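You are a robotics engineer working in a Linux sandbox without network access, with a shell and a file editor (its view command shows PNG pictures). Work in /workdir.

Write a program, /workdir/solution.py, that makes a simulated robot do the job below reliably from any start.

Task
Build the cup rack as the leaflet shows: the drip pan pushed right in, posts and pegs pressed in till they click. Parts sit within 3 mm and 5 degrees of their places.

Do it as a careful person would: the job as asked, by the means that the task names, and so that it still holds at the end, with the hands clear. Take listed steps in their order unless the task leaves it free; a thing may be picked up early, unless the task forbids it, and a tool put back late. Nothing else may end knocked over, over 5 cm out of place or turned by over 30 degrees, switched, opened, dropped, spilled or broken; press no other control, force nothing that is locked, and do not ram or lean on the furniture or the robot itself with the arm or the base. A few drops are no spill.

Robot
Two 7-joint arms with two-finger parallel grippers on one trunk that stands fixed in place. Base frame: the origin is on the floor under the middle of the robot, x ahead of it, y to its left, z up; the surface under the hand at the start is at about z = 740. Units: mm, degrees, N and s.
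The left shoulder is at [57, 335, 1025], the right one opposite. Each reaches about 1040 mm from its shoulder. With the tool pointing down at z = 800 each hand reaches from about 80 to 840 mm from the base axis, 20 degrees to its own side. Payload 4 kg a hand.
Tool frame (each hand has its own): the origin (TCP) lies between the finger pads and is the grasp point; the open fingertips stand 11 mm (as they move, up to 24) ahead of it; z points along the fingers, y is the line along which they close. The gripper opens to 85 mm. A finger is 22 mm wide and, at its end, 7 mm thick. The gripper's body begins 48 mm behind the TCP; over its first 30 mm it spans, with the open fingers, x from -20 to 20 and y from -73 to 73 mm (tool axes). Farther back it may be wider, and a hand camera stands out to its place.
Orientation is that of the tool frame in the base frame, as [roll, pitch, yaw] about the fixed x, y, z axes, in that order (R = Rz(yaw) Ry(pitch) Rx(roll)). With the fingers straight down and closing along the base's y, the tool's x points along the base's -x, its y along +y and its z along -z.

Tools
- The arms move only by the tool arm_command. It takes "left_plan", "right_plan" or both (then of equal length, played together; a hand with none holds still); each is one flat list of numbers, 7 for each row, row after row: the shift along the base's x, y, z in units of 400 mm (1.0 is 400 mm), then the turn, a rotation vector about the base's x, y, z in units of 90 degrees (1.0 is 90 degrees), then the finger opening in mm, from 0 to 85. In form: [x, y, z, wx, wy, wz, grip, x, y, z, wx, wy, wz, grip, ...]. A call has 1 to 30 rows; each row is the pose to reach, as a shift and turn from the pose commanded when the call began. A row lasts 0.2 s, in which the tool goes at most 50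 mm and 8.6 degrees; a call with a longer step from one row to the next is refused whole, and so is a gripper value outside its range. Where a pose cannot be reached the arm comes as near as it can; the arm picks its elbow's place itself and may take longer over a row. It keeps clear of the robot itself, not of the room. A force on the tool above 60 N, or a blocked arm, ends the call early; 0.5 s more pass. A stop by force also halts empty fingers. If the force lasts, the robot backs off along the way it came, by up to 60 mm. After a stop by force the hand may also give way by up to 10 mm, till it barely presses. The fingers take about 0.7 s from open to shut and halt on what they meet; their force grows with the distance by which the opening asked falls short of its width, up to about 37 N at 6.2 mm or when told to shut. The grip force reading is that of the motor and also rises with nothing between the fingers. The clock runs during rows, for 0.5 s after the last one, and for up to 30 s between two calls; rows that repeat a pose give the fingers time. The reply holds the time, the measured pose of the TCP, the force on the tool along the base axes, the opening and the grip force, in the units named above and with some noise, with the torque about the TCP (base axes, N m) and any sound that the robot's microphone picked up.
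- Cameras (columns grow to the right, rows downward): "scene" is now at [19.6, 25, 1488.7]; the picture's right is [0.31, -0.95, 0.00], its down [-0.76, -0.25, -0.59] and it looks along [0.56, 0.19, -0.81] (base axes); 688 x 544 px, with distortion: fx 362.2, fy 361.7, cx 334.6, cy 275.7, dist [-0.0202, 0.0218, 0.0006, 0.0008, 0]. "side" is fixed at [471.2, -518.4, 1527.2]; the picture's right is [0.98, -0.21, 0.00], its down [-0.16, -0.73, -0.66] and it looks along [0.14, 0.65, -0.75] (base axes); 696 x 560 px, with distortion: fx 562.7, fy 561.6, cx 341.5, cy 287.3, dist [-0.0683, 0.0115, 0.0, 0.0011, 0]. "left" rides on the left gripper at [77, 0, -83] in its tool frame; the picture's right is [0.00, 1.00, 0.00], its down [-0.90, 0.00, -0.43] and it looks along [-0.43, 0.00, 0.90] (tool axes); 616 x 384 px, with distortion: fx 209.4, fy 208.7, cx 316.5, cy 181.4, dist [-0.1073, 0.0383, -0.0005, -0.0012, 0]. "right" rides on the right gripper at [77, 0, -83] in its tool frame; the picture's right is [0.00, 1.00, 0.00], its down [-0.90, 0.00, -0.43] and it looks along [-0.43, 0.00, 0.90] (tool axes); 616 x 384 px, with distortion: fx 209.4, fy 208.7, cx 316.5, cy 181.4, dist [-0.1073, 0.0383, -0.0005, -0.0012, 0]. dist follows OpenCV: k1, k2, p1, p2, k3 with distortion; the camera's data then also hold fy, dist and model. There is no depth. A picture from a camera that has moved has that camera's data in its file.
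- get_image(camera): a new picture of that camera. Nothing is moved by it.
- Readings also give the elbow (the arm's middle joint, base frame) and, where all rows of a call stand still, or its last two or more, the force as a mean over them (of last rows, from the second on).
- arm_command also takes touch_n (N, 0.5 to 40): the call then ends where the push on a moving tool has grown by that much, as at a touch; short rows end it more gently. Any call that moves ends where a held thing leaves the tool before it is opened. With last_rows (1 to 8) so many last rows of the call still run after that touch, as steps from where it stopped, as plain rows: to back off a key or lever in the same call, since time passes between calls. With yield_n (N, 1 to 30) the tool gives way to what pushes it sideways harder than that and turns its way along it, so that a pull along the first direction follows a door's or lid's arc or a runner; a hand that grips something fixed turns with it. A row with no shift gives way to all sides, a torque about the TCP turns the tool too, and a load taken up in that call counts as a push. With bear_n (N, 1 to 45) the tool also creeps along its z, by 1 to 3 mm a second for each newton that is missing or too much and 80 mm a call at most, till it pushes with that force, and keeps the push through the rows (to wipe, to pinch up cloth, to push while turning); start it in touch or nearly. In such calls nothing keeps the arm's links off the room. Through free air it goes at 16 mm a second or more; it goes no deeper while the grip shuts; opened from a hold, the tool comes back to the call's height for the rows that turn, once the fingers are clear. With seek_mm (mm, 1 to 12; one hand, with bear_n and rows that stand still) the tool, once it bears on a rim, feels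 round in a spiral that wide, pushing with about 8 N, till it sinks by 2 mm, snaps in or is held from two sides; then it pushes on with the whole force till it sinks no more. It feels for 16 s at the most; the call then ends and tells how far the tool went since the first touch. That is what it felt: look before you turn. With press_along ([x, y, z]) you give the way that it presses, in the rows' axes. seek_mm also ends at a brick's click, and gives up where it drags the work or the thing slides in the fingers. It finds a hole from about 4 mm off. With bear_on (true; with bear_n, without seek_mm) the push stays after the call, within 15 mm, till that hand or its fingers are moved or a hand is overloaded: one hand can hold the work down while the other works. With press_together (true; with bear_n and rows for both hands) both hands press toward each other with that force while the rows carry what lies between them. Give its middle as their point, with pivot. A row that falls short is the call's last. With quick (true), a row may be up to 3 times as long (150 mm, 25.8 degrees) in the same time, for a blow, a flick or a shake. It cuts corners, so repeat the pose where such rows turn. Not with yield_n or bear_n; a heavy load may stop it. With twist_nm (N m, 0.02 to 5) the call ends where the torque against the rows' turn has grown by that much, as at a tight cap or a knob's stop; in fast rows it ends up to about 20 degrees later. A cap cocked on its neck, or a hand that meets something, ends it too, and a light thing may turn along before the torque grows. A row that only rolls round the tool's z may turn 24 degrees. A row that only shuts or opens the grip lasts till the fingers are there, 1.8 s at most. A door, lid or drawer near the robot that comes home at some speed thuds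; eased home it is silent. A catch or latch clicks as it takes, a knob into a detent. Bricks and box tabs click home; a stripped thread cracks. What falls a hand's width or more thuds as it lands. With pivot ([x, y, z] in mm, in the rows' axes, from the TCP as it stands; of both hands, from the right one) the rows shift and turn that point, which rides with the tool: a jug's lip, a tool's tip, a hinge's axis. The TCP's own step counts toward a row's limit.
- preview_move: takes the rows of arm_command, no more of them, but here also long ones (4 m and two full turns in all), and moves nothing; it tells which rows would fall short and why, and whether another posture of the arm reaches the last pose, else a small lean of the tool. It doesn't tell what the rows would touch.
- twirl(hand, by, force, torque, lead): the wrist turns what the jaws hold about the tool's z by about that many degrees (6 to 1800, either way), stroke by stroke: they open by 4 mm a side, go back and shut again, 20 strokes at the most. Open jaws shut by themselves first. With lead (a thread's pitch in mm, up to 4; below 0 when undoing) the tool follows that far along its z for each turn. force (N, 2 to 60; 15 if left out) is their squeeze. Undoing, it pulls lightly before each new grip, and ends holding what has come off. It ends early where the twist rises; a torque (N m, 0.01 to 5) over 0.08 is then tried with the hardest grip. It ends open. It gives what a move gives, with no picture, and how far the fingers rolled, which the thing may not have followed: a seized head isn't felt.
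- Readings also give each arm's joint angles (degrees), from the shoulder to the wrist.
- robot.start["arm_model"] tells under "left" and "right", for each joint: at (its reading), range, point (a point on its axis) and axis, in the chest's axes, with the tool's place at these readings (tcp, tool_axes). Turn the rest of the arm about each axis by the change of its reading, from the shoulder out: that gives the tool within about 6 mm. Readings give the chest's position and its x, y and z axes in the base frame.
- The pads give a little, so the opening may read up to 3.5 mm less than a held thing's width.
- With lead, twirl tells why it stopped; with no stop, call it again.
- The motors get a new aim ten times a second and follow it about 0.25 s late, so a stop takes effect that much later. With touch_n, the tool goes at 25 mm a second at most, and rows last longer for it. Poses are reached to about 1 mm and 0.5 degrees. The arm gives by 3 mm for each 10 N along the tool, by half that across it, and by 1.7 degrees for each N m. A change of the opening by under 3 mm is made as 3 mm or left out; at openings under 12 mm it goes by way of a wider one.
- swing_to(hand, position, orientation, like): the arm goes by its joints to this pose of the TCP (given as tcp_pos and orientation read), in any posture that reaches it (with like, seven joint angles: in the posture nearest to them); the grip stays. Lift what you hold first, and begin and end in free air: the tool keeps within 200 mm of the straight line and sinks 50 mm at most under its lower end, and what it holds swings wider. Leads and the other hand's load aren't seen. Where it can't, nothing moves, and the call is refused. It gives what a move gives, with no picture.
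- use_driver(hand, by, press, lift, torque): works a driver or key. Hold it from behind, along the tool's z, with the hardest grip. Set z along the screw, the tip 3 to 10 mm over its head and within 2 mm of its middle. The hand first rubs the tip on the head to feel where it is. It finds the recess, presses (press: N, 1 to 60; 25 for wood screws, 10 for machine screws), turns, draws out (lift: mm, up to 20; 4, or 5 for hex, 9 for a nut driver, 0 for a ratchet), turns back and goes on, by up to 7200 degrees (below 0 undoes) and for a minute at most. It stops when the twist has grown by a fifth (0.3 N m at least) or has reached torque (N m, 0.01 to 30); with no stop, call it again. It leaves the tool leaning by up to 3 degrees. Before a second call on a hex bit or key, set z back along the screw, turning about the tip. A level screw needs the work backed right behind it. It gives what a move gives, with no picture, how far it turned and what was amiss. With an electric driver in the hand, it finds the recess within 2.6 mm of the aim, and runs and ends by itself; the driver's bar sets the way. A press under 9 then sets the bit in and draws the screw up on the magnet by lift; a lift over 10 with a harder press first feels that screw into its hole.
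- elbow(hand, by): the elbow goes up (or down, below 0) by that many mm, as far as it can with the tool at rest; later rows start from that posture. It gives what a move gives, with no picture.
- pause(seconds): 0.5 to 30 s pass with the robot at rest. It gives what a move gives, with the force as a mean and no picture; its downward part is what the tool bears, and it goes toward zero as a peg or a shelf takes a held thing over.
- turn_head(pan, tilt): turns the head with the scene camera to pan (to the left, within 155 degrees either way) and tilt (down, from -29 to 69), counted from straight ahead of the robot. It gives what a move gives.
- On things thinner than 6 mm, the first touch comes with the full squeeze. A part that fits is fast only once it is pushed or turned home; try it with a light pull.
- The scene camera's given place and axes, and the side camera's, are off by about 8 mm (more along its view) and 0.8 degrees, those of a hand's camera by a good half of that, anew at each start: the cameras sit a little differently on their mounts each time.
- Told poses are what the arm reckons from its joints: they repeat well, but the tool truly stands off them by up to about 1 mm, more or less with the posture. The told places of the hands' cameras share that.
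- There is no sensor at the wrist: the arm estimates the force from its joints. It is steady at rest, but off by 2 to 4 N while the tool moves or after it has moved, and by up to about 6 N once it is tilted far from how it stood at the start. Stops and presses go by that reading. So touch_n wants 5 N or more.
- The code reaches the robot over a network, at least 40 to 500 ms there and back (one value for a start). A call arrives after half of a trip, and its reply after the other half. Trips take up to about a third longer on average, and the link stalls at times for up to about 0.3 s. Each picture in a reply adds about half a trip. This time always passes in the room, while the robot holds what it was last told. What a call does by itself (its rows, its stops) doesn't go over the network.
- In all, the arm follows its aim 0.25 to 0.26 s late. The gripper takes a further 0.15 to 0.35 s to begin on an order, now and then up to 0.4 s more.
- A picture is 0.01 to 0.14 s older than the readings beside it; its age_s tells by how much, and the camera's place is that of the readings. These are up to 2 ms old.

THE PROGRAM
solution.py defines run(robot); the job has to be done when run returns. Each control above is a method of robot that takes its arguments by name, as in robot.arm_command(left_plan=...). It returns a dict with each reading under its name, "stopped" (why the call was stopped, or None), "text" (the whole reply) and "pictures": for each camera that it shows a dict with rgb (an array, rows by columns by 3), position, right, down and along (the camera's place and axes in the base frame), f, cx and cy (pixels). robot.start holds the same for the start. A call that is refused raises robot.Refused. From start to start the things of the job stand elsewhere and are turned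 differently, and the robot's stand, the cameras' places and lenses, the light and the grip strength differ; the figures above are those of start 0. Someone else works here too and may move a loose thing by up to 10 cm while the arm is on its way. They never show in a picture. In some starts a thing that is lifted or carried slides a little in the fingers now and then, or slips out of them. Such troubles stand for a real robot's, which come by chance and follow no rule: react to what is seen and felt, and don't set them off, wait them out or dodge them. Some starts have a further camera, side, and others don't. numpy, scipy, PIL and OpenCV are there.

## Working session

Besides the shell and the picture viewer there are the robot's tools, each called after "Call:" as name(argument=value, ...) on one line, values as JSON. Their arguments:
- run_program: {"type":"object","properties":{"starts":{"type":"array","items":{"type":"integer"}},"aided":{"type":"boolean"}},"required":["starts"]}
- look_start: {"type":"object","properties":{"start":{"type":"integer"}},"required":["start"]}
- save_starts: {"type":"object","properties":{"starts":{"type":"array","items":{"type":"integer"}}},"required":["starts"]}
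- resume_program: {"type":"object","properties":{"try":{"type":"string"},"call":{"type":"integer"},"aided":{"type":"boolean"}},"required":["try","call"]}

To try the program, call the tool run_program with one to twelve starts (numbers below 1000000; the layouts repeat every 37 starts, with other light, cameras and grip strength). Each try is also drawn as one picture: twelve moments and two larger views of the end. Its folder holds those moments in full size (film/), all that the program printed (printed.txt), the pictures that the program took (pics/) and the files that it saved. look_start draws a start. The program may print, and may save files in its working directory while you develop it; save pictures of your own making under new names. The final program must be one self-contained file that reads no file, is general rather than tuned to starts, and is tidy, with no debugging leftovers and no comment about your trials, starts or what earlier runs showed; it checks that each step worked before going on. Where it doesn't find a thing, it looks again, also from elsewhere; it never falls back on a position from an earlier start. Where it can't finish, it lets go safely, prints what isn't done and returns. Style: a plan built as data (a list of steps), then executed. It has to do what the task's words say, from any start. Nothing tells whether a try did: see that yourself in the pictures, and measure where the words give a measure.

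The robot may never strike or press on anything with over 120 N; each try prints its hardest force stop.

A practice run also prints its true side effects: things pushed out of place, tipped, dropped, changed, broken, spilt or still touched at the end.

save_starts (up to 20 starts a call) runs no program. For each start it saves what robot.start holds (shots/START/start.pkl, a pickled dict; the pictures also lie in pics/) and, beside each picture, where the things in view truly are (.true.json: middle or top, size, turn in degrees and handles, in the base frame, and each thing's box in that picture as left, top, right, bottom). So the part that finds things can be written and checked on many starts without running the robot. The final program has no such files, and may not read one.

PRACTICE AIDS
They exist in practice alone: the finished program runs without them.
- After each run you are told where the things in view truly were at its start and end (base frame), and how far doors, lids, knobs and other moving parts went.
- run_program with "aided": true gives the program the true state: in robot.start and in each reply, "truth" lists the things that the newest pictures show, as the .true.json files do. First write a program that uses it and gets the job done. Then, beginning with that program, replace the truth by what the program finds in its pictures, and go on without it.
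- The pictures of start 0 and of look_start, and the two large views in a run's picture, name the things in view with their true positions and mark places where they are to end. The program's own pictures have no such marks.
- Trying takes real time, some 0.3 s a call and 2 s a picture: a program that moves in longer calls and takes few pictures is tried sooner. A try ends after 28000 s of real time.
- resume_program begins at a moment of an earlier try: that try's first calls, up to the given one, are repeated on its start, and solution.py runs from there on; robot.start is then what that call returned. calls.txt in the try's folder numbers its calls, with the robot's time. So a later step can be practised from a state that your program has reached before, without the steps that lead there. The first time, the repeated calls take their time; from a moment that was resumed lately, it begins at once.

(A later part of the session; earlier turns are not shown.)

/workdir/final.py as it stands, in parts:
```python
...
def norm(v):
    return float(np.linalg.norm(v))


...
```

View /workdir/runs/032_start207/film.png

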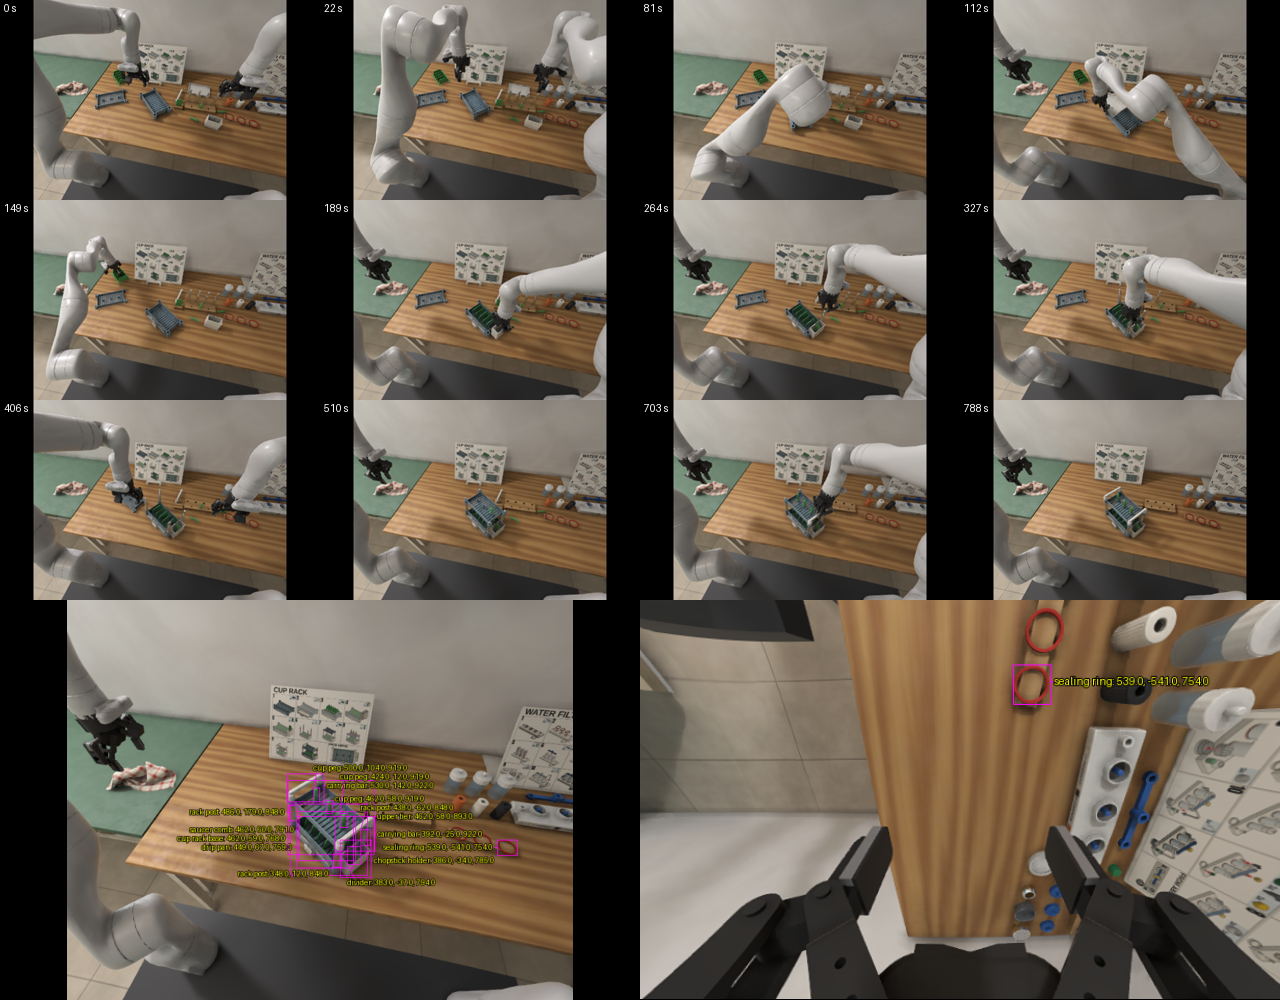

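```bash
cd /workdir && cat > ends.py <<'E'
"""ends.py file : offsets from lines 'start: name x y z yaw; ...' (true end places)"""
import sys,re,numpy as np
from scipy.optimize import least_squares
Z=dict(base=768,pan=759,comb=791,holder=785,div=794,post=848,tier=893,peg=919,bar=922)
for line in open(sys.argv[1]):
    s,rest=line.split(':'); P=[(p.split()[0],np.array(p.split()[1:],float)) for p in rest.split(';')]
    b=P[0][1]
    def loc(x,n,v):
        a=np.radians(b[3]+x[2]); R=np.array([[np.cos(a),np.sin(a)],[-np.sin(a),np.cos(a)]]); p=R@(v[:2]-b[:2]-x[:2])
        return p-dict(post=[np.sign(p[0])*108,np.sign(p[1])*58],bar=[np.sign(p[0])*108,0],peg=[60*round(p[0]/60),0],pan=[0,-15],holder=[119.3,0],div=[123,0]).get(n,[0,0])
    x=least_squares(lambda x:np.concatenate([loc(x,n,v) for n,v in P if n in('post','base','tier','peg')]),np.zeros(3)).x
    worst={}
    for n,v in P: worst[n]=max(worst.get(n,0),np.linalg.norm([*loc(x,n,v),v[2]-Z[n]]))
    yaw=max(abs((v[3]-b[3]+90)%180-90) for n,v in P if len(v)>3)
    print(s,len(P),*[f"{n} {d:.1f}" for n,d in worst.items()],'yaw',yaw,'| pan',loc(x,*P[1]).round(1))
E
cat > e032.txt <<'E'
200: base 423 60 768 -130; pan 411 71 759 -130; comb 423 60 791 50; holder 345 -30 785 -130; div 342 -34 794 -130; tier 423 61 893 -130; bar 493 143 922 50; bar 353 -21 922 50; post 537 105 848; post 309 16 848; post 449 180 848; post 397 -59 848; peg 423 61 919; peg 384 15 919; peg 462 107 919
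201: base 402 158 768 -140; pan 391 169 759 -140; comb 402 158 791 -140; holder 311 81 785 -140; div 308 78 794 -140; tier 402 157 893 40; bar 485 227 922 -140; bar 319 89 922 -140; post 448 272 848; post 357 44 848; post 282 133 848; post 522 183 848; peg 356 119 919; peg 448 196 919; peg 402 157 919
202: base 422 181 768 -40; pan 413 169 759 -40; comb 422 182 791 -40; holder 514 104 785 -40; div 517 102 794 140; tier 422 182 893 -40; bar 505 112 922 -40; bar 340 251 922 140; post 302 206 848; post 542 156 848; post 468 67 848; post 377 295 848; peg 468 143 919; peg 422 182 919; peg 376 220 919
203: base 404 158 768 -140; pan 394 170 759 -140; comb 404 157 791 -140; holder 313 81 785 -140; div 310 78 794 40; tier 404 157 893 -140; bar 487 227 922 40; bar 321 88 922 40; post 358 44 848; post 284 133 848; post 524 183 848; post 450 272 848; peg 450 196 919; peg 358 119 919; peg 404 157 919
204: base 359 141 768 80; pan 374 139 759 80; comb 360 143 791 -100; holder 379 259 785 80; div 380 263 794 -100; tier 359 142 893 80; bar 378 248 922 80; bar 340 35 922 80; post 435 238 848; post 283 45 848; post 321 258 848; post 398 25 848; peg 370 201 919; peg 359 142 919; peg 349 83 919
205: base 339 139 768 90; pan 354 139 759 90; comb 339 139 791 -89; holder 338 258 785 90; div 338 262 794 -89; tier 339 139 893 -90; bar 340 31 922 -90; bar 338 247 922 90; post 280 246 848; post 397 31 848; post 281 30 848; post 396 247 848; peg 339 199 919; peg 339 139 919; peg 339 79 919
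206: base 317 161 768 90; pan 333 162 759 90; comb 318 161 791 -91; holder 318 280 785 90; div 318 284 794 -90; tier 317 160 893 90; bar 318 269 922 -90; bar 316 52 922 -90; post 375 52 848; post 260 269 848; post 259 53 848; post 376 268 848; peg 318 220 919; peg 317 160 919; peg 317 100 919
207: base 462 59 768 -130; pan 449 67 759 -130; comb 462 60 791 -130; holder 386 -34 785 -130; div 383 -37 794 -130; tier 462 58 893 50; bar 530 142 922 51; bar 392 -25 922 -130; post 438 -62 848; post 486 179 848; post 348 12 848; post 575 105 848; peg 462 58 919; peg 424 12 919; peg 500 104 919
208: base 334 161 768 79; pan 349 158 759 79; comb 335 162 791 79; holder 355 279 785 79; div 355 283 794 -101; tier 334 162 893 79; bar 314 56 922 79; bar 354 268 922 79; post 411 257 848; post 297 278 848; post 371 44 848; post 257 66 848; peg 334 162 919; peg 346 221 919; peg 323 103 919
209: base 395 100 768 80; pan 410 99 759 80; comb 395 101 791 -100; holder 416 218 785 80; div 417 222 794 80; tier 395 101 893 -100; bar 413 207 922 -100; bar 377 -5 922 -100; post 320 4 848; post 356 217 848; post 434 -16 848; post 470 197 848; peg 405 160 919; peg 385 41 919; peg 395 100 919
E
python3 ends.py e032.txt; for d in runs/032_*; do echo $d $(grep -ciE "snap|click" $d/calls.txt); done; head -c 700 runs/032_start207/calls.txt
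```

```text
200 15 base 0.7 pan 0.8 comb 0.7 holder 0.6 div 1.6 tier 0.3 bar 0.5 post 0.5 peg 0.7 yaw 0.0 | pan [-0.1 -0.8]
201 15 base 0.4 pan 1.5 comb 0.4 holder 0.3 div 0.6 tier 0.7 bar 0.8 post 0.6 peg 0.7 yaw 0.0 | pan [ 1.2 -0.8]
202 15 base 0.4 pan 1.0 comb 0.7 holder 0.8 div 0.7 tier 0.7 bar 0.7 post 0.6 peg 0.7 yaw 0.0 | pan [ 0.9 -0.3]
203 15 base 0.3 pan 0.9 comb 0.7 holder 0.5 div 0.8 tier 0.7 bar 0.4 post 0.7 peg 0.7 yaw 0.0 | pan [-0.2 -0.9]
204 15 base 0.7 pan 0.1 comb 1.5 holder 0.9 div 0.6 tier 0.4 bar 0.6 post 0.5 peg 0.5 yaw 0.0 | pan [-0.1 -0. ]
205 15 base 0.3 pan 0.3 comb 0.3 holder 0.2 div 0.3 tier 0.3 bar 0.7 post 0.6 peg 0.6 yaw 1.0 | pan [ 0.1 -0.2]
206 15 base 0.7 pan 1.9 comb 0.9 holder 0.4 div 0.7 tier 0.5 bar 0.8 post 0.4 peg 0.5 yaw 1.0 | pan [ 1.8 -0.7]
207 15 base 0.7 pan 1.6 comb 1.7 holder 0.3 div 0.8 tier 0.4 bar 1.2 post 0.5 peg 0.6 yaw 1.0 | pan [ 1.5 -0.5]
208 15 base 0.6 pan 0.8 comb 1.0 holder 1.3 div 2.0 tier 0.5 bar 0.6 post 0.7 peg 0.9 yaw 0.0 | pan [-0.7 -0.3]
209 15 base 0.4 pan 1.1 comb 0.6 holder 1.0 div 1.4 tier 0.6 bar 1.0 post 0.4 peg 0.4 yaw 0.0 | pan [ 1.1 -0. ]
runs/032_start200 0
runs/032_start201 0
runs/032_start202 0
runs/032_start203 0
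runs/032_start204 0
runs/032_start205 0
runs/032_start206 0
runs/032_start207 0
runs/032_start208 0
runs/032_start209 0
1 1.2 s elbow
2 3.9 s elbow
3 5.1 s arm_command
4 5.2 s get_image
5 5.3 s get_image
6 7.1 s arm_command
7 7.2 s get_image
8 7.3 s get_image
9 10.7 s arm_command
10 10.8 s get_image
11 10.9 s get_image
12 12.9 s arm_command
13 13.0 s get_image
14 13.1 s get_image
15 16.5 s arm_command
16 16.5 s get_image
17 16.6 s get_image
18 19.9 s arm_command
19 19.9 s get_image
20 20.1 s get_image
21 22.3 s arm_command
22 22.4 s get_image
23 22.5 s get_image
24 50.7 s elbow
25 56.4 s arm_command
26 57.3 s arm_command
27 58.5 s elbow
28 65.2 s arm_command
29 70.4 s arm_command
30 70.5 s get_image
31 71.4 s arm_command
32 73.9 s arm_command
33 75.1 s arm_command
34 76.0 s arm_command
35 76.1 s get_image
36 
```

Call:
run_program(starts=[210,211,212,213,214,215,216,217,218,219], aided=false)

```text
start 210: the program ran to its end; ended at 769 s after 413 calls; force stops 0; side effects: none; picture: runs/033_start210/film.png
truly, at the start (base frame, mm): cup rack base middle [496.0, 228.0, 768.0], turned -47.0 degrees; drip pan middle [773.0, -126.0, 755.0], turned -89.0 degrees; saucer comb middle [841.0, 578.0, 763.0], turned -122.0 degrees; chopstick holder middle [721.0, -272.0, 780.0], turned -87.0 degrees; divider middle [509.0, 26.0, 789.0], turned -81.0 degrees; upper tier middle [632.0, 548.0, 752.0], turned 93.0 degrees; carrying bar middle [707.0, 243.0, 757.0], turned 169.0 degrees; carrying bar middle [669.0, 55.0, 757.0], turned 175.0 degrees; rack post middle [591.0, -50.0, 816.0], turned 90.0 degrees; rack post middle [591.0, -110.0, 816.0], turned 90.0 degrees; rack post middle [591.0, -170.0, 816.0], turned 90.0 degrees; rack post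 middle [591.0, -230.0, 816.0], turned 90.0 degrees; cup peg middle [478.0, -92.0, 748.0], turned 87.0 degrees; cup peg middle [439.0, -164.0, 748.0], turned 148.0 degrees; cup peg middle [478.0, -189.0, 748.0], turned -155.0 degrees; post block middle [569.0, -140.0, 752.0], turned -90.0 degrees
truly, at the end (base frame, mm): cup rack base middle [427.0, 119.0, 768.0], turned -129.0 degrees; drip pan middle [415.0, 129.0, 759.0], turned -129.0 degrees; saucer comb middle [428.0, 118.0, 791.0], turned 51.0 degrees; chopstick holder middle [353.0, 24.0, 785.0], turned -129.0 degrees; divider middle [351.0, 20.0, 794.0], turned 51.0 degrees; upper tier middle [427.0, 118.0, 893.0], turned -129.0 degrees; carrying bar middle [359.0, 34.0, 922.0], turned -129.0 degrees; carrying bar middle [495.0, 202.0, 922.0], turned -129.0 degrees; rack post middle [404.0, -2.0, 848.0], turned 51.0 degrees; rack post middle [540.0, 166.0, 848.0], turned 52.0 degrees; rack post middle [450.0, 239.0, 848.0], turned 50.0 degrees; rack post middle [314.0, 71.0, 848.0], turned 51.0 degrees; cup peg middle [465.0, 165.0, 919.0], turned -141.0 degrees; cup peg middle [427.0, 118.0, 919.0], turned -141.0 degrees; cup peg middle [390.0, 71.0, 919.0], turned -118.0 degrees; sealing ring middle [544.0, -495.0, 754.0], turned 90.0 degrees
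Setback: the base is not where it was
The rack is built.

start 211: the program ran to its end; ended at 965 s after 476 calls; force stops 0; side effects: none; picture: runs/033_start211/film.png
truly, at the start (base frame, mm): cup rack base middle [582.0, 147.0, 768.0], turned -104.0 degrees; drip pan middle [761.0, -149.0, 755.0], turned 179.0 degrees; saucer comb middle [754.0, 492.0, 763.0], turned 171.0 degrees; chopstick holder middle [726.0, -308.0, 780.0], turned -124.0 degrees; divider middle [476.0, -54.0, 789.0], turned -96.0 degrees; upper tier middle [490.0, 457.0, 752.0], turned 65.0 degrees; carrying bar middle [737.0, 292.0, 757.0], turned 177.0 degrees; carrying bar middle [724.0, 94.0, 757.0], turned -174.0 degrees; rack post middle [613.0, -105.0, 816.0], turned 94.0 degrees; rack post middle [617.0, -165.0, 816.0], turned 94.0 degrees; rack post middle [621.0, -225.0, 816.0], turned 94.0 degrees; rack post middle [625.0, -284.0, 816.0], turned 94.0 degrees; cup peg middle [533.0, -126.0, 748.0], turned -172.0 degrees; cup peg middle [527.0, -206.0, 748.0], turned 174.0 degrees; cup peg middle [487.0, -302.0, 748.0], turned 123.0 degrees; post block middle [597.0, -196.0, 752.0], turned -86.0 degrees
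truly, at the end (base frame, mm): cup rack base middle [423.0, 78.0, 768.0], turned -130.0 degrees; drip pan middle [411.0, 88.0, 759.0], turned -130.0 degrees; saucer comb middle [423.0, 77.0, 791.0], turned -130.0 degrees; chopstick holder middle [346.0, -14.0, 785.0], turned -130.0 degrees; divider middle [344.0, -18.0, 794.0], turned -130.0 degrees; upper tier middle [423.0, 78.0, 893.0], turned -130.0 degrees; carrying bar middle [353.0, -4.0, 922.0], turned 50.0 degrees; carrying bar middle [493.0, 160.0, 922.0], turned -130.0 degrees; rack post middle [309.0, 33.0, 848.0], turned 49.0 degrees; rack post middle [397.0, -42.0, 848.0], turned 50.0 degrees; rack post middle [448.0, 198.0, 848.0], turned 158.0 degrees; rack post middle [537.0, 123.0, 848.0], turned 109.0 degrees; cup peg middle [462.0, 124.0, 919.0], turned -123.0 degrees; cup peg middle [384.0, 32.0, 919.0], turned -119.0 degrees; cup peg middle [423.0, 78.0, 919.0], turned -141.0 degrees; sealing ring middle [544.0, -545.0, 754.0], turned 90.0 degrees
Setback: the post has slipped out of the fingers
The rack is built.

start 212: the program ran to its end; ended at 1031 s after 550 calls; force stops 0; side effects: none; picture: runs/033_start212/film.png
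truly, at the start (base frame, mm): cup rack base middle [629.0, 204.0, 768.0], turned -91.0 degrees; drip pan middle [724.0, -115.0, 755.0], turned -90.0 degrees; saucer comb middle [871.0, 473.0, 763.0], turned -173.0 degrees; chopstick holder middle [721.0, -276.0, 780.0], turned -87.0 degrees; divider middle [424.0, 142.0, 789.0], turned -81.0 degrees; upper tier middle [547.0, 521.0, 752.0], turned 65.0 degrees; carrying bar middle [431.0, 297.0, 757.0], turned 90.0 degrees; carrying bar middle [755.0, 269.0, 757.0], turned 170.0 degrees; rack post middle [609.0, -80.0, 816.0], turned 71.0 degrees; rack post middle [589.0, -137.0, 816.0], turned 71.0 degrees; rack post middle [569.0, -193.0, 816.0], turned 71.0 degrees; rack post middle [549.0, -250.0, 816.0], turned 71.0 degrees; cup peg middle [469.0, -88.0, 748.0], turned -97.0 degrees; cup peg middle [503.0, -128.0, 748.0], turned 165.0 degrees; cup peg middle [444.0, -156.0, 748.0], turned 44.0 degrees; slotted block middle [424.0, 142.0, 752.0], turned -81.0 degrees
truly, at the end (base frame, mm): cup rack base middle [443.0, -62.0, 768.0], turned -120.0 degrees; drip pan middle [430.0, -54.0, 759.0], turned -120.0 degrees; saucer comb middle [443.0, -61.0, 791.0], turned 60.0 degrees; chopstick holder middle [384.0, -166.0, 785.0], turned -120.0 degrees; divider middle [382.0, -169.0, 794.0], turned 60.0 degrees; upper tier middle [444.0, -62.0, 893.0], turned -120.0 degrees; carrying bar middle [390.0, -155.0, 922.0], turned -120.0 degrees; carrying bar middle [497.0, 31.0, 922.0], turned 60.0 degrees; rack post middle [547.0, 3.0, 848.0], turned 61.0 degrees; rack post middle [339.0, -127.0, 848.0], turned 60.0 degrees; rack post middle [440.0, -184.0, 848.0], turned 60.0 degrees; rack post middle [446.0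, 61.0, 848.0], turned 61.0 degrees; cup peg middle [444.0, -62.0, 919.0], turned -126.0 degrees; cup peg middle [414.0, -114.0, 919.0], turned -111.0 degrees; cup peg middle [474.0, -9.0, 919.0], turned -127.0 degrees; sealing ring middle [544.0, -495.0, 754.0], turned 90.0 degrees
Setback: the base is not where it was
The rack is built.

start 213: the program ran to its end; ended at 771 s after 424 calls; force stops 0; side effects: none; picture: runs/033_start213/film.png
truly, at the start (base frame, mm): cup rack base middle [546.0, 196.0, 768.0], turned -36.0 degrees; drip pan middle [843.0, -149.0, 755.0], turned 7.0 degrees; saucer comb middle [808.0, 539.0, 763.0], turned -68.0 degrees; chopstick holder middle [672.0, -269.0, 780.0], turned -86.0 degrees; divider middle [534.0, 15.0, 789.0], turned -90.0 degrees; upper tier middle [537.0, 491.0, 752.0], turned -107.0 degrees; carrying bar middle [719.0, 262.0, 757.0], turned 176.0 degrees; carrying bar middle [642.0, 19.0, 757.0], turned -81.0 degrees; rack post middle [591.0, -50.0, 816.0], turned 90.0 degrees; rack post middle [591.0, -110.0, 816.0], turned 90.0 degrees; rack post middle [591.0, -170.0, 816.0], turned 90.0 degrees; rack post middle [591.0, -230.0, 816.0], turned 90.0 degrees; cup peg middle [472.0, -81.0, 748.0], turned 39.0 degrees; cup peg middle [511.0, -157.0, 748.0], turned -175.0 degrees; cup peg middle [540.0, -264.0, 748.0], turned -125.0 degrees; post block middle [569.0, -140.0, 752.0], turned -90.0 degrees
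truly, at the end (base frame, mm): cup rack base middle [403.0, 98.0, 768.0], turned -141.0 degrees; drip pan middle [393.0, 110.0, 759.0], turned -141.0 degrees; saucer comb middle [403.0, 99.0, 791.0], turned -141.0 degrees; chopstick holder middle [310.0, 24.0, 785.0], turned -141.0 degrees; divider middle [307.0, 22.0, 794.0], turned 39.0 degrees; upper tier middle [403.0, 99.0, 893.0], turned 39.0 degrees; carrying bar middle [319.0, 31.0, 922.0], turned -141.0 degrees; carrying bar middle [487.0, 166.0, 922.0], turned -141.0 degrees; rack post middle [524.0, 121.0, 848.0], turned 39.0 degrees; rack post middle [283.0, 75.0, 848.0], turned 40.0 degrees; rack post middle [356.0, -15.0, 848.0], turned 39.0 degrees; rack post middle [450.0, 211.0, 848.0], turned -171.0 degrees; cup peg middle [357.0, 61.0, 919.0], turned -153.0 degrees; cup peg middle [450.0, 137.0, 919.0], turned -128.0 degrees; cup peg middle [403.0, 99.0, 919.0], turned -152.0 degrees; sealing ring middle [544.0, -495.0, 754.0], turned 90.0 degrees
The rack is built.

start 214: the program ran to its end; ended at 1415 s after 709 calls; force stops 0; side effects: none; picture: runs/033_start214/film.png
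truly, at the start (base frame, mm): cup rack base middle [474.0, 268.0, 768.0], turned -7.0 degrees; drip pan middle [750.0, -53.0, 755.0], turned -87.0 degrees; saucer comb middle [771.0, 489.0, 763.0], turned -89.0 degrees; chopstick holder middle [785.0, -219.0, 780.0], turned -96.0 degrees; divider middle [562.0, 98.0, 789.0], turned -107.0 degrees; upper tier middle [588.0, 591.0, 752.0], turned 73.0 degrees; carrying bar middle [687.0, 231.0, 757.0], turned 80.0 degrees; carrying bar middle [695.0, 124.0, 757.0], turned -39.0 degrees; rack post middle [641.0, 0.0, 816.0], turned 90.0 degrees; rack post middle [641.0, -60.0, 816.0], turned 90.0 degrees; rack post middle [641.0, -120.0, 816.0], turned 90.0 degrees; rack post middle [641.0, -180.0, 816.0], turned 90.0 degrees; cup peg middle [509.0, -27.0, 748.0], turned -155.0 degrees; cup peg middle [557.0, -80.0, 748.0], turned 142.0 degrees; cup peg middle [488.0, -111.0, 748.0], turned -151.0 degrees; slotted block middle [562.0, 98.0, 752.0], turned -107.0 degrees
truly, at the end (base frame, mm): cup rack base middle [423.0, 139.0, 768.0], turned -130.0 degrees; drip pan middle [412.0, 149.0, 759.0], turned -130.0 degrees; saucer comb middle [423.0, 139.0, 791.0], turned 50.0 degrees; chopstick holder middle [346.0, 48.0, 785.0], turned -130.0 degrees; divider middle [343.0, 45.0, 794.0], turned -130.0 degrees; upper tier middle [424.0, 138.0, 893.0], turned -130.0 degrees; carrying bar middle [354.0, 56.0, 922.0], turned 50.0 degrees; carrying bar middle [493.0, 221.0, 922.0], turned 50.0 degrees; rack post middle [537.0, 184.0, 848.0], turned 51.0 degrees; rack post middle [309.0, 94.0, 848.0], turned 50.0 degrees; rack post middle [398.0, 19.0, 848.0], turned 50.0 degrees; rack post middle [449.0, 259.0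, 848.0], turned -142.0 degrees; cup peg middle [424.0, 138.0, 919.0], turned -142.0 degrees; cup peg middle [463.0, 184.0, 919.0], turned -163.0 degrees; cup peg middle [385.0, 92.0, 919.0], turned 128.0 degrees; sealing ring middle [594.0, -445.0, 754.0], turned 90.0 degrees
Setback: the saucer comb is not where it was
Setback: the peg has slipped out of the fingers
Setback: the peg is not in the fingers as it should be
Setback: the fingers do not get hold of the peg
Setback: the peg is not in the fingers as it should be
Setback: the fingers do not get hold of the peg
Setback: the fingers do not get hold of the peg
The rack is built.

start 215: the program ran to its end; ended at 761 s after 371 calls; force stops 0; side effects: none; picture: runs/033_start215/film.png
truly, at the start (base frame, mm): cup rack base middle [449.0, 153.0, 768.0], turned 125.0 degrees; drip pan middle [737.0, -246.0, 755.0], turned -105.0 degrees; saucer comb middle [774.0, 465.0, 763.0], turned -81.0 degrees; chopstick holder middle [445.0, -207.0, 780.0], turned 132.0 degrees; divider middle [494.0, -50.0, 789.0], turned -71.0 degrees; upper tier middle [516.0, 449.0, 752.0], turned -21.0 degrees; carrying bar middle [678.0, 206.0, 757.0], turned 151.0 degrees; carrying bar middle [620.0, -60.0, 757.0], turned -93.0 degrees; rack post middle [597.0, -179.0, 816.0], turned 93.0 degrees; rack post middle [601.0, -239.0, 816.0], turned 93.0 degrees; rack post middle [604.0, -299.0, 816.0], turned 93.0 degrees; rack post middle [608.0, -359.0, 816.0], turned 93.0 degrees; cup peg middle [479.0, -109.0, 748.0], turned 49.0 degrees; cup peg middle [490.0, -229.0, 748.0], turned -78.0 degrees; cup peg middle [560.0, -331.0, 782.0], turned 93.0 degrees; post block middle [581.0, -270.0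, 752.0], turned -87.0 degrees
truly, at the end (base frame, mm): cup rack base middle [358.0, 120.0, 768.0], turned 80.0 degrees; drip pan middle [373.0, 118.0, 759.0], turned 80.0 degrees; saucer comb middle [359.0, 121.0, 791.0], turned -100.0 degrees; chopstick holder middle [379.0, 238.0, 785.0], turned 80.0 degrees; divider middle [379.0, 242.0, 794.0], turned -100.0 degrees; upper tier middle [359.0, 120.0, 893.0], turned -100.0 degrees; carrying bar middle [378.0, 227.0, 922.0], turned 80.0 degrees; carrying bar middle [339.0, 14.0, 922.0], turned -100.0 degrees; rack post middle [320.0, 237.0, 848.0], turned -100.0 degrees; rack post middle [282.0, 24.0, 848.0], turned -100.0 degrees; rack post middle [434.0, 216.0, 848.0], turned -100.0 degrees; rack post middle [396.0, 4.0, 848.0], turned -100.0 degrees; cup peg middle [348.0, 61.0, 919.0], turned 91.0 degrees; cup peg middle [359.0, 120.0, 919.0], turned -13.0 degrees; cup peg middle [369.0, 180.0, 919.0], turned 18.0 degrees; sealing ring middle [544.0, -595.0, 754.0], turned 90.0 degrees
The rack is built.

start 216: the program ran to its end; ended at 2208 s after 931 calls; force stops 0; side effects: none; picture: runs/033_start216/film.png
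truly, at the start (base frame, mm): cup rack base middle [407.0, 238.0, 768.0], turned 171.0 degrees; drip pan middle [760.0, -117.0, 755.0], turned -96.0 degrees; saucer comb middle [828.0, 522.0, 763.0], turned -1.0 degrees; chopstick holder middle [713.0, -263.0, 780.0], turned -86.0 degrees; divider middle [511.0, 43.0, 789.0], turned -78.0 degrees; upper tier middle [534.0, 525.0, 752.0], turned 82.0 degrees; carrying bar middle [649.0, 165.0, 757.0], turned 28.0 degrees; carrying bar middle [750.0, 168.0, 757.0], turned 176.0 degrees; rack post middle [607.0, -70.0, 816.0], turned 94.0 degrees; rack post middle [611.0, -129.0, 816.0], turned 94.0 degrees; rack post middle [614.0, -189.0, 816.0], turned 94.0 degrees; rack post middle [618.0, -249.0, 816.0], turned 94.0 degrees; cup peg middle [472.0, -14.0, 748.0], turned 126.0 degrees; cup peg middle [450.0, -128.0, 748.0], turned -127.0 degrees; cup peg middle [509.0, -175.0, 748.0], turned 158.0 degrees; slotted block middle [511.0, 43.0, 752.0], turned -78.0 degrees
truly, at the end (base frame, mm): cup rack base middle [443.0, -258.0, 768.0], turned -90.0 degrees; drip pan middle [428.0, -258.0, 759.0], turned -90.0 degrees; saucer comb middle [443.0, -259.0, 791.0], turned -90.0 degrees; chopstick holder middle [445.0, -378.0, 785.0], turned -90.0 degrees; divider middle [445.0, -381.0, 794.0], turned -90.0 degrees; upper tier middle [443.0, -257.0, 893.0], turned -90.0 degrees; carrying bar middle [443.0, -365.0, 922.0], turned 90.0 degrees; carrying bar middle [444.0, -150.0, 922.0], turned -90.0 degrees; rack post middle [385.0, -150.0, 848.0], turned 90.0 degrees; rack post middle [501.0, -366.0, 848.0], turned 90.0 degrees; rack post middle [385.0, -366.0, 848.0], turned -60.0 degrees; rack post middle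 [501.0, -150.0, 848.0], turned 90.0 degrees; cup peg middle [443.0, -198.0, 919.0], turned -115.0 degrees; cup peg middle [443.0, -257.0, 919.0], turned -95.0 degrees; cup peg middle [443.0, -317.0, 919.0], turned -101.0 degrees; sealing ring middle [544.0, -495.0, 754.0], turned 90.0 degrees
Setback: the base is not where it was
Setback: the base has to be moved to make room for the drip pan
Setback: the base is not where it was
Setback: there is no way to bring the base to a free site
Setback: there is no way to bring the base to a free site
Setback: there is no way to bring the drip pan to its place
Setback: the chopstick holder does not get to its place
Setback: the base is not where it was
The rack is built.

start 217: the program ran to its end; ended at 726 s after 404 calls; force stops 0; side effects: none; picture: runs/033_start217/film.png
truly, at the start (base frame, mm): cup rack base middle [529.0, 187.0, 768.0], turned -155.0 degrees; drip pan middle [745.0, -120.0, 755.0], turned -86.0 degrees; saucer comb middle [686.0, 555.0, 763.0], turned -73.0 degrees; chopstick holder middle [712.0, -266.0, 780.0], turned -90.0 degrees; divider middle [498.0, 16.0, 789.0], turned -59.0 degrees; upper tier middle [418.0, 438.0, 752.0], turned -14.0 degrees; carrying bar middle [698.0, 232.0, 757.0], turned -179.0 degrees; carrying bar middle [747.0, 152.0, 757.0], turned 174.0 degrees; rack post middle [587.0, -81.0, 816.0], turned 96.0 degrees; rack post middle [593.0, -141.0, 816.0], turned 96.0 degrees; rack post middle [600.0, -200.0, 816.0], turned 96.0 degrees; rack post middle [607.0, -260.0, 816.0], turned 96.0 degrees; cup peg middle [442.0, -55.0, 748.0], turned -122.0 degrees; cup peg middle [466.0, -99.0, 748.0], turned 120.0 degrees; cup peg middle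 [496.0, -210.0, 748.0], turned 138.0 degrees; post block middle [575.0, -173.0, 752.0], turned -84.0 degrees
truly, at the end (base frame, mm): cup rack base middle [337.0, 160.0, 768.0], turned 90.0 degrees; drip pan middle [352.0, 159.0, 759.0], turned 90.0 degrees; saucer comb middle [337.0, 159.0, 791.0], turned -90.0 degrees; chopstick holder middle [338.0, 280.0, 785.0], turned 90.0 degrees; divider middle [338.0, 284.0, 794.0], turned -90.0 degrees; upper tier middle [337.0, 160.0, 893.0], turned -90.0 degrees; carrying bar middle [337.0, 268.0, 922.0], turned -90.0 degrees; carrying bar middle [337.0, 52.0, 922.0], turned 90.0 degrees; rack post middle [279.0, 52.0, 848.0], turned -90.0 degrees; rack post middle [395.0, 268.0, 848.0], turned 7.0 degrees; rack post middle [395.0, 52.0, 848.0], turned -90.0 degrees; rack post middle [279.0, 268.0, 848.0], turned -76.0 degrees; cup peg middle [337.0, 160.0, 919.0], turned 79.0 degrees; cup peg middle [338.0, 220.0, 919.0], turned 102.0 degrees; cup peg middle [337.0, 100.0, 919.0], turned -55.0 degrees; sealing ring middle [544.0, -495.0, 754.0], turned 90.0 degrees
The rack is built.

start 218: the program ran to its end; ended at 1126 s after 573 calls; force stops 0; side effects: none; picture: runs/033_start218/film.png
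truly, at the start (base frame, mm): cup rack base middle [534.0, 194.0, 768.0], turned -144.0 degrees; drip pan middle [701.0, -111.0, 755.0], turned -93.0 degrees; saucer comb middle [794.0, 510.0, 763.0], turned -72.0 degrees; chopstick holder middle [865.0, -290.0, 780.0], turned 59.0 degrees; divider middle [534.0, 15.0, 789.0], turned -90.0 degrees; upper tier middle [466.0, 478.0, 752.0], turned 19.0 degrees; carrying bar middle [742.0, 287.0, 757.0], turned 163.0 degrees; carrying bar middle [724.0, 126.0, 757.0], turned -159.0 degrees; rack post middle [591.0, -50.0, 816.0], turned 90.0 degrees; rack post middle [591.0, -110.0, 816.0], turned 90.0 degrees; rack post middle [591.0, -170.0, 816.0], turned 90.0 degrees; rack post middle [591.0, -230.0, 816.0], turned 90.0 degrees; cup peg middle [448.0, -121.0, 748.0], turned -149.0 degrees; cup peg middle [510.0, -134.0, 748.0], turned 158.0 degrees; cup peg middle [461.0, -217.0, 748.0], turned -179.0 degrees; post block middle [569.0, -140.0, 752.0], turned -90.0 degrees
truly, at the end (base frame, mm): cup rack base middle [425.0, 99.0, 768.0], turned -140.0 degrees; drip pan middle [414.0, 110.0, 759.0], turned -140.0 degrees; saucer comb middle [425.0, 99.0, 791.0], turned -139.0 degrees; chopstick holder middle [333.0, 22.0, 785.0], turned -140.0 degrees; divider middle [331.0, 20.0, 794.0], turned 41.0 degrees; upper tier middle [425.0, 99.0, 893.0], turned -139.0 degrees; carrying bar middle [343.0, 29.0, 922.0], turned -139.0 degrees; carrying bar middle [507.0, 170.0, 922.0], turned 41.0 degrees; rack post middle [380.0, -15.0, 848.0], turned 41.0 degrees; rack post middle [305.0, 73.0, 848.0], turned 41.0 degrees; rack post middle [544.0, 125.0, 848.0], turned 40.0 degrees; rack post middle [469.0,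 214.0, 848.0], turned -170.0 degrees; cup peg middle [426.0, 99.0, 919.0], turned -145.0 degrees; cup peg middle [472.0, 138.0, 919.0], turned -148.0 degrees; cup peg middle [380.0, 60.0, 919.0], turned -128.0 degrees; sealing ring middle [544.0, -495.0, 754.0], turned 90.0 degrees
Setback: the divider does not go in
The rack is built.

start 219: the program ran to its end; ended at 709 s after 395 calls; force stops 0; side effects: none; picture: runs/033_start219/film.png
truly, at the start (base frame, mm): cup rack base middle [511.0, 134.0, 768.0], turned -154.0 degrees; drip pan middle [820.0, -200.0, 755.0], turned -96.0 degrees; saucer comb middle [826.0, 480.0, 763.0], turned 141.0 degrees; chopstick holder middle [400.0, -122.0, 780.0], turned 49.0 degrees; divider middle [590.0, -53.0, 789.0], turned -103.0 degrees; upper tier middle [453.0, 423.0, 752.0], turned -56.0 degrees; carrying bar middle [717.0, 210.0, 757.0], turned -142.0 degrees; carrying bar middle [734.0, 13.0, 757.0], turned -10.0 degrees; rack post middle [646.0, -128.0, 816.0], turned 90.0 degrees; rack post middle [646.0, -188.0, 816.0], turned 90.0 degrees; rack post middle [646.0, -248.0, 816.0], turned 90.0 degrees; rack post middle [646.0, -308.0, 816.0], turned 90.0 degrees; cup peg middle [498.0, -88.0, 748.0], turned 132.0 degrees; cup peg middle [600.0, -218.0, 782.0], turned 90.0 degrees; cup peg middle [543.0, -257.0, 748.0], turned 8.0 degrees; post block middle [624.0, -218.0, 752.0], turned -90.0 degrees
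truly, at the end (base frame, mm): cup rack base middle [463.0, 98.0, 768.0], turned -140.0 degrees; drip pan middle [452.0, 109.0, 759.0], turned -140.0 degrees; saucer comb middle [463.0, 98.0, 791.0], turned -140.0 degrees; chopstick holder middle [371.0, 21.0, 785.0], turned -140.0 degrees; divider middle [368.0, 19.0, 794.0], turned -141.0 degrees; upper tier middle [463.0, 98.0, 893.0], turned 40.0 degrees; carrying bar middle [380.0, 29.0, 922.0], turned 40.0 degrees; carrying bar middle [546.0, 167.0, 922.0], turned 40.0 degrees; rack post middle [417.0, -15.0, 848.0], turned 46.0 degrees; rack post middle [343.0, 74.0, 848.0], turned 40.0 degrees; rack post middle [509.0, 212.0, 848.0], turned 110.0 degrees; rack post middle [583.0, 123.0, 848.0], turned 130.0 degrees; cup peg middle [463.0, 98.0, 919.0], turned -149.0 degrees; cup peg middle [417.0, 60.0, 919.0], turned -86.0 degrees; cup peg middle [509.0, 137.0, 919.0], turned -131.0 degrees; sealing ring middle [594.0, -545.0, 754.0], turned 90.0 degrees
The rack is built.
```

```bash
cd /workdir && cat > e033.txt <<'E'
210: base 427 119 768 -129; pan 415 129 759 -129; comb 428 118 791 51; holder 353 24 785 -129; div 351 20 794 51; tier 427 118 893 -129; bar 359 34 922 -129; bar 495 202 922 -129; post 404 -2 848; post 540 166 848; post 450 239 848; post 314 71 848; peg 465 165 919; peg 427 118 919; peg 390 71 919
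211: base 423 78 768 -130; pan 411 88 759 -130; comb 423 77 791 -130; holder 346 -14 785 -130; div 344 -18 794 -130; tier 423 78 893 -130; bar 353 -4 922 50; bar 493 160 922 -130; post 309 33 848; post 397 -42 848; post 448 198 848; post 537 123 848; peg 462 124 919; peg 384 32 919; peg 423 78 919
212: base 443 -62 768 -120; pan 430 -54 759 -120; comb 443 -61 791 60; holder 384 -166 785 -120; div 382 -169 794 60; tier 444 -62 893 -120; bar 390 -155 922 -120; bar 497 31 922 60; post 547 3 848; post 339 -127 848; post 440 -184 848; post 446 61 848; peg 444 -62 919; peg 414 -114 919; peg 474 -9 919
213: base 403 98 768 -141; pan 393 110 759 -141; comb 403 99 791 -141; holder 310 24 785 -141; div 307 22 794 39; tier 403 99 893 39; bar 319 31 922 -141; bar 487 166 922 -141; post 524 121 848; post 283 75 848; post 356 -15 848; post 450 211 848; peg 357 61 919; peg 450 137 919; peg 403 99 919
214: base 423 139 768 -130; pan 412 149 759 -130; comb 423 139 791 50; holder 346 48 785 -130; div 343 45 794 -130; tier 424 138 893 -130; bar 354 56 922 50; bar 493 221 922 50; post 537 184 848; post 309 94 848; post 398 19 848; post 449 259 848; peg 424 138 919; peg 463 184 919; peg 385 92 919
215: base 358 120 768 80; pan 373 118 759 80; comb 359 121 791 -100; holder 379 238 785 80; div 379 242 794 -100; tier 359 120 893 -100; bar 378 227 922 80; bar 339 14 922 -100; post 320 237 848; post 282 24 848; post 434 216 848; post 396 4 848; peg 348 61 919; peg 359 120 919; peg 369 180 919
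216: base 443 -258 768 -90; pan 428 -258 759 -90; comb 443 -259 791 -90; holder 445 -378 785 -90; div 445 -381 794 -90; tier 443 -257 893 -90; bar 443 -365 922 90; bar 444 -150 922 -90; post 385 -150 848; post 501 -366 848; post 385 -366 848; post 501 -150 848; peg 443 -198 919; peg 443 -257 919; peg 443 -317 919
217: base 337 160 768 90; pan 352 159 759 90; comb 337 159 791 -90; holder 338 280 785 90; div 338 284 794 -90; tier 337 160 893 -90; bar 337 268 922 -90; bar 337 52 922 90; post 279 52 848; post 395 268 848; post 395 52 848; post 279 268 848; peg 337 160 919; peg 338 220 919; peg 337 100 919
218: base 425 99 768 -140; pan 414 110 759 -140; comb 425 99 791 -139; holder 333 22 785 -140; div 331 20 794 41; tier 425 99 893 -139; bar 343 29 922 -139; bar 507 170 922 41; post 380 -15 848; post 305 73 848; post 544 125 848; post 469 214 848; peg 426 99 919; peg 472 138 919; peg 380 60 919
219: base 463 98 768 -140; pan 452 109 759 -140; comb 463 98 791 -140; holder 371 21 785 -140; div 368 19 794 -141; tier 463 98 893 40; bar 380 29 922 40; bar 546 167 922 40; post 417 -15 848; post 343 74 848; post 509 212 848; post 583 123 848; peg 463 98 919; peg 417 60 919; peg 509 137 919
E
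python3 ends.py e033.txt
```

```text
210 15 base 0.7 pan 1.3 comb 0.9 holder 1.8 div 3.0 tier 0.4 bar 0.4 post 0.3 peg 0.9 yaw 0.0 | pan [-0.7 -1.1]
211 15 base 0.1 pan 0.5 comb 1.0 holder 0.9 div 2.2 tier 0.1 bar 0.6 post 0.4 peg 0.4 yaw 0.0 | pan [ 0.  -0.5]
212 15 base 0.5 pan 0.5 comb 0.9 holder 0.7 div 0.6 tier 0.6 bar 1.0 post 0.6 peg 1.1 yaw 0.0 | pan [-0.1 -0.5]
213 15 base 0.5 pan 0.8 comb 0.6 holder 1.1 div 1.4 tier 0.6 bar 0.8 post 0.7 peg 0.7 yaw 0.0 | pan [ 0.6 -0.4]
214 15 base 0.7 pan 0.8 comb 0.7 holder 0.7 div 1.2 tier 0.7 bar 0.3 post 0.8 peg 0.8 yaw 0.0 | pan [-0.5 -0.6]
215 15 base 0.4 pan 0.4 comb 1.0 holder 0.5 div 1.2 tier 0.7 bar 0.8 post 0.5 peg 0.7 yaw 0.0 | pan [0.4 0.2]
216 15 base 0.3 pan 0.3 comb 1.3 holder 2.3 div 2.0 tier 0.7 bar 1.1 post 0.3 peg 0.7 yaw 0.0 | pan [0.3 0. ]
217 15 base 0.1 pan 1.0 comb 1.0 holder 1.0 div 1.3 tier 0.1 bar 0.2 post 0.2 peg 0.8 yaw 0.0 | pan [-1.   0.1]
218 15 base 0.2 pan 1.5 comb 0.2 holder 1.4 div 1.0 tier 0.2 bar 0.8 post 0.9 peg 1.3 yaw 1.0 | pan [ 1.4 -0.5]
219 15 base 0.3 pan 1.7 comb 0.3 holder 1.1 div 0.8 tier 0.3 bar 0.4 post 0.3 peg 0.3 yaw 1.0 | pan [ 1.6 -0.2]
```

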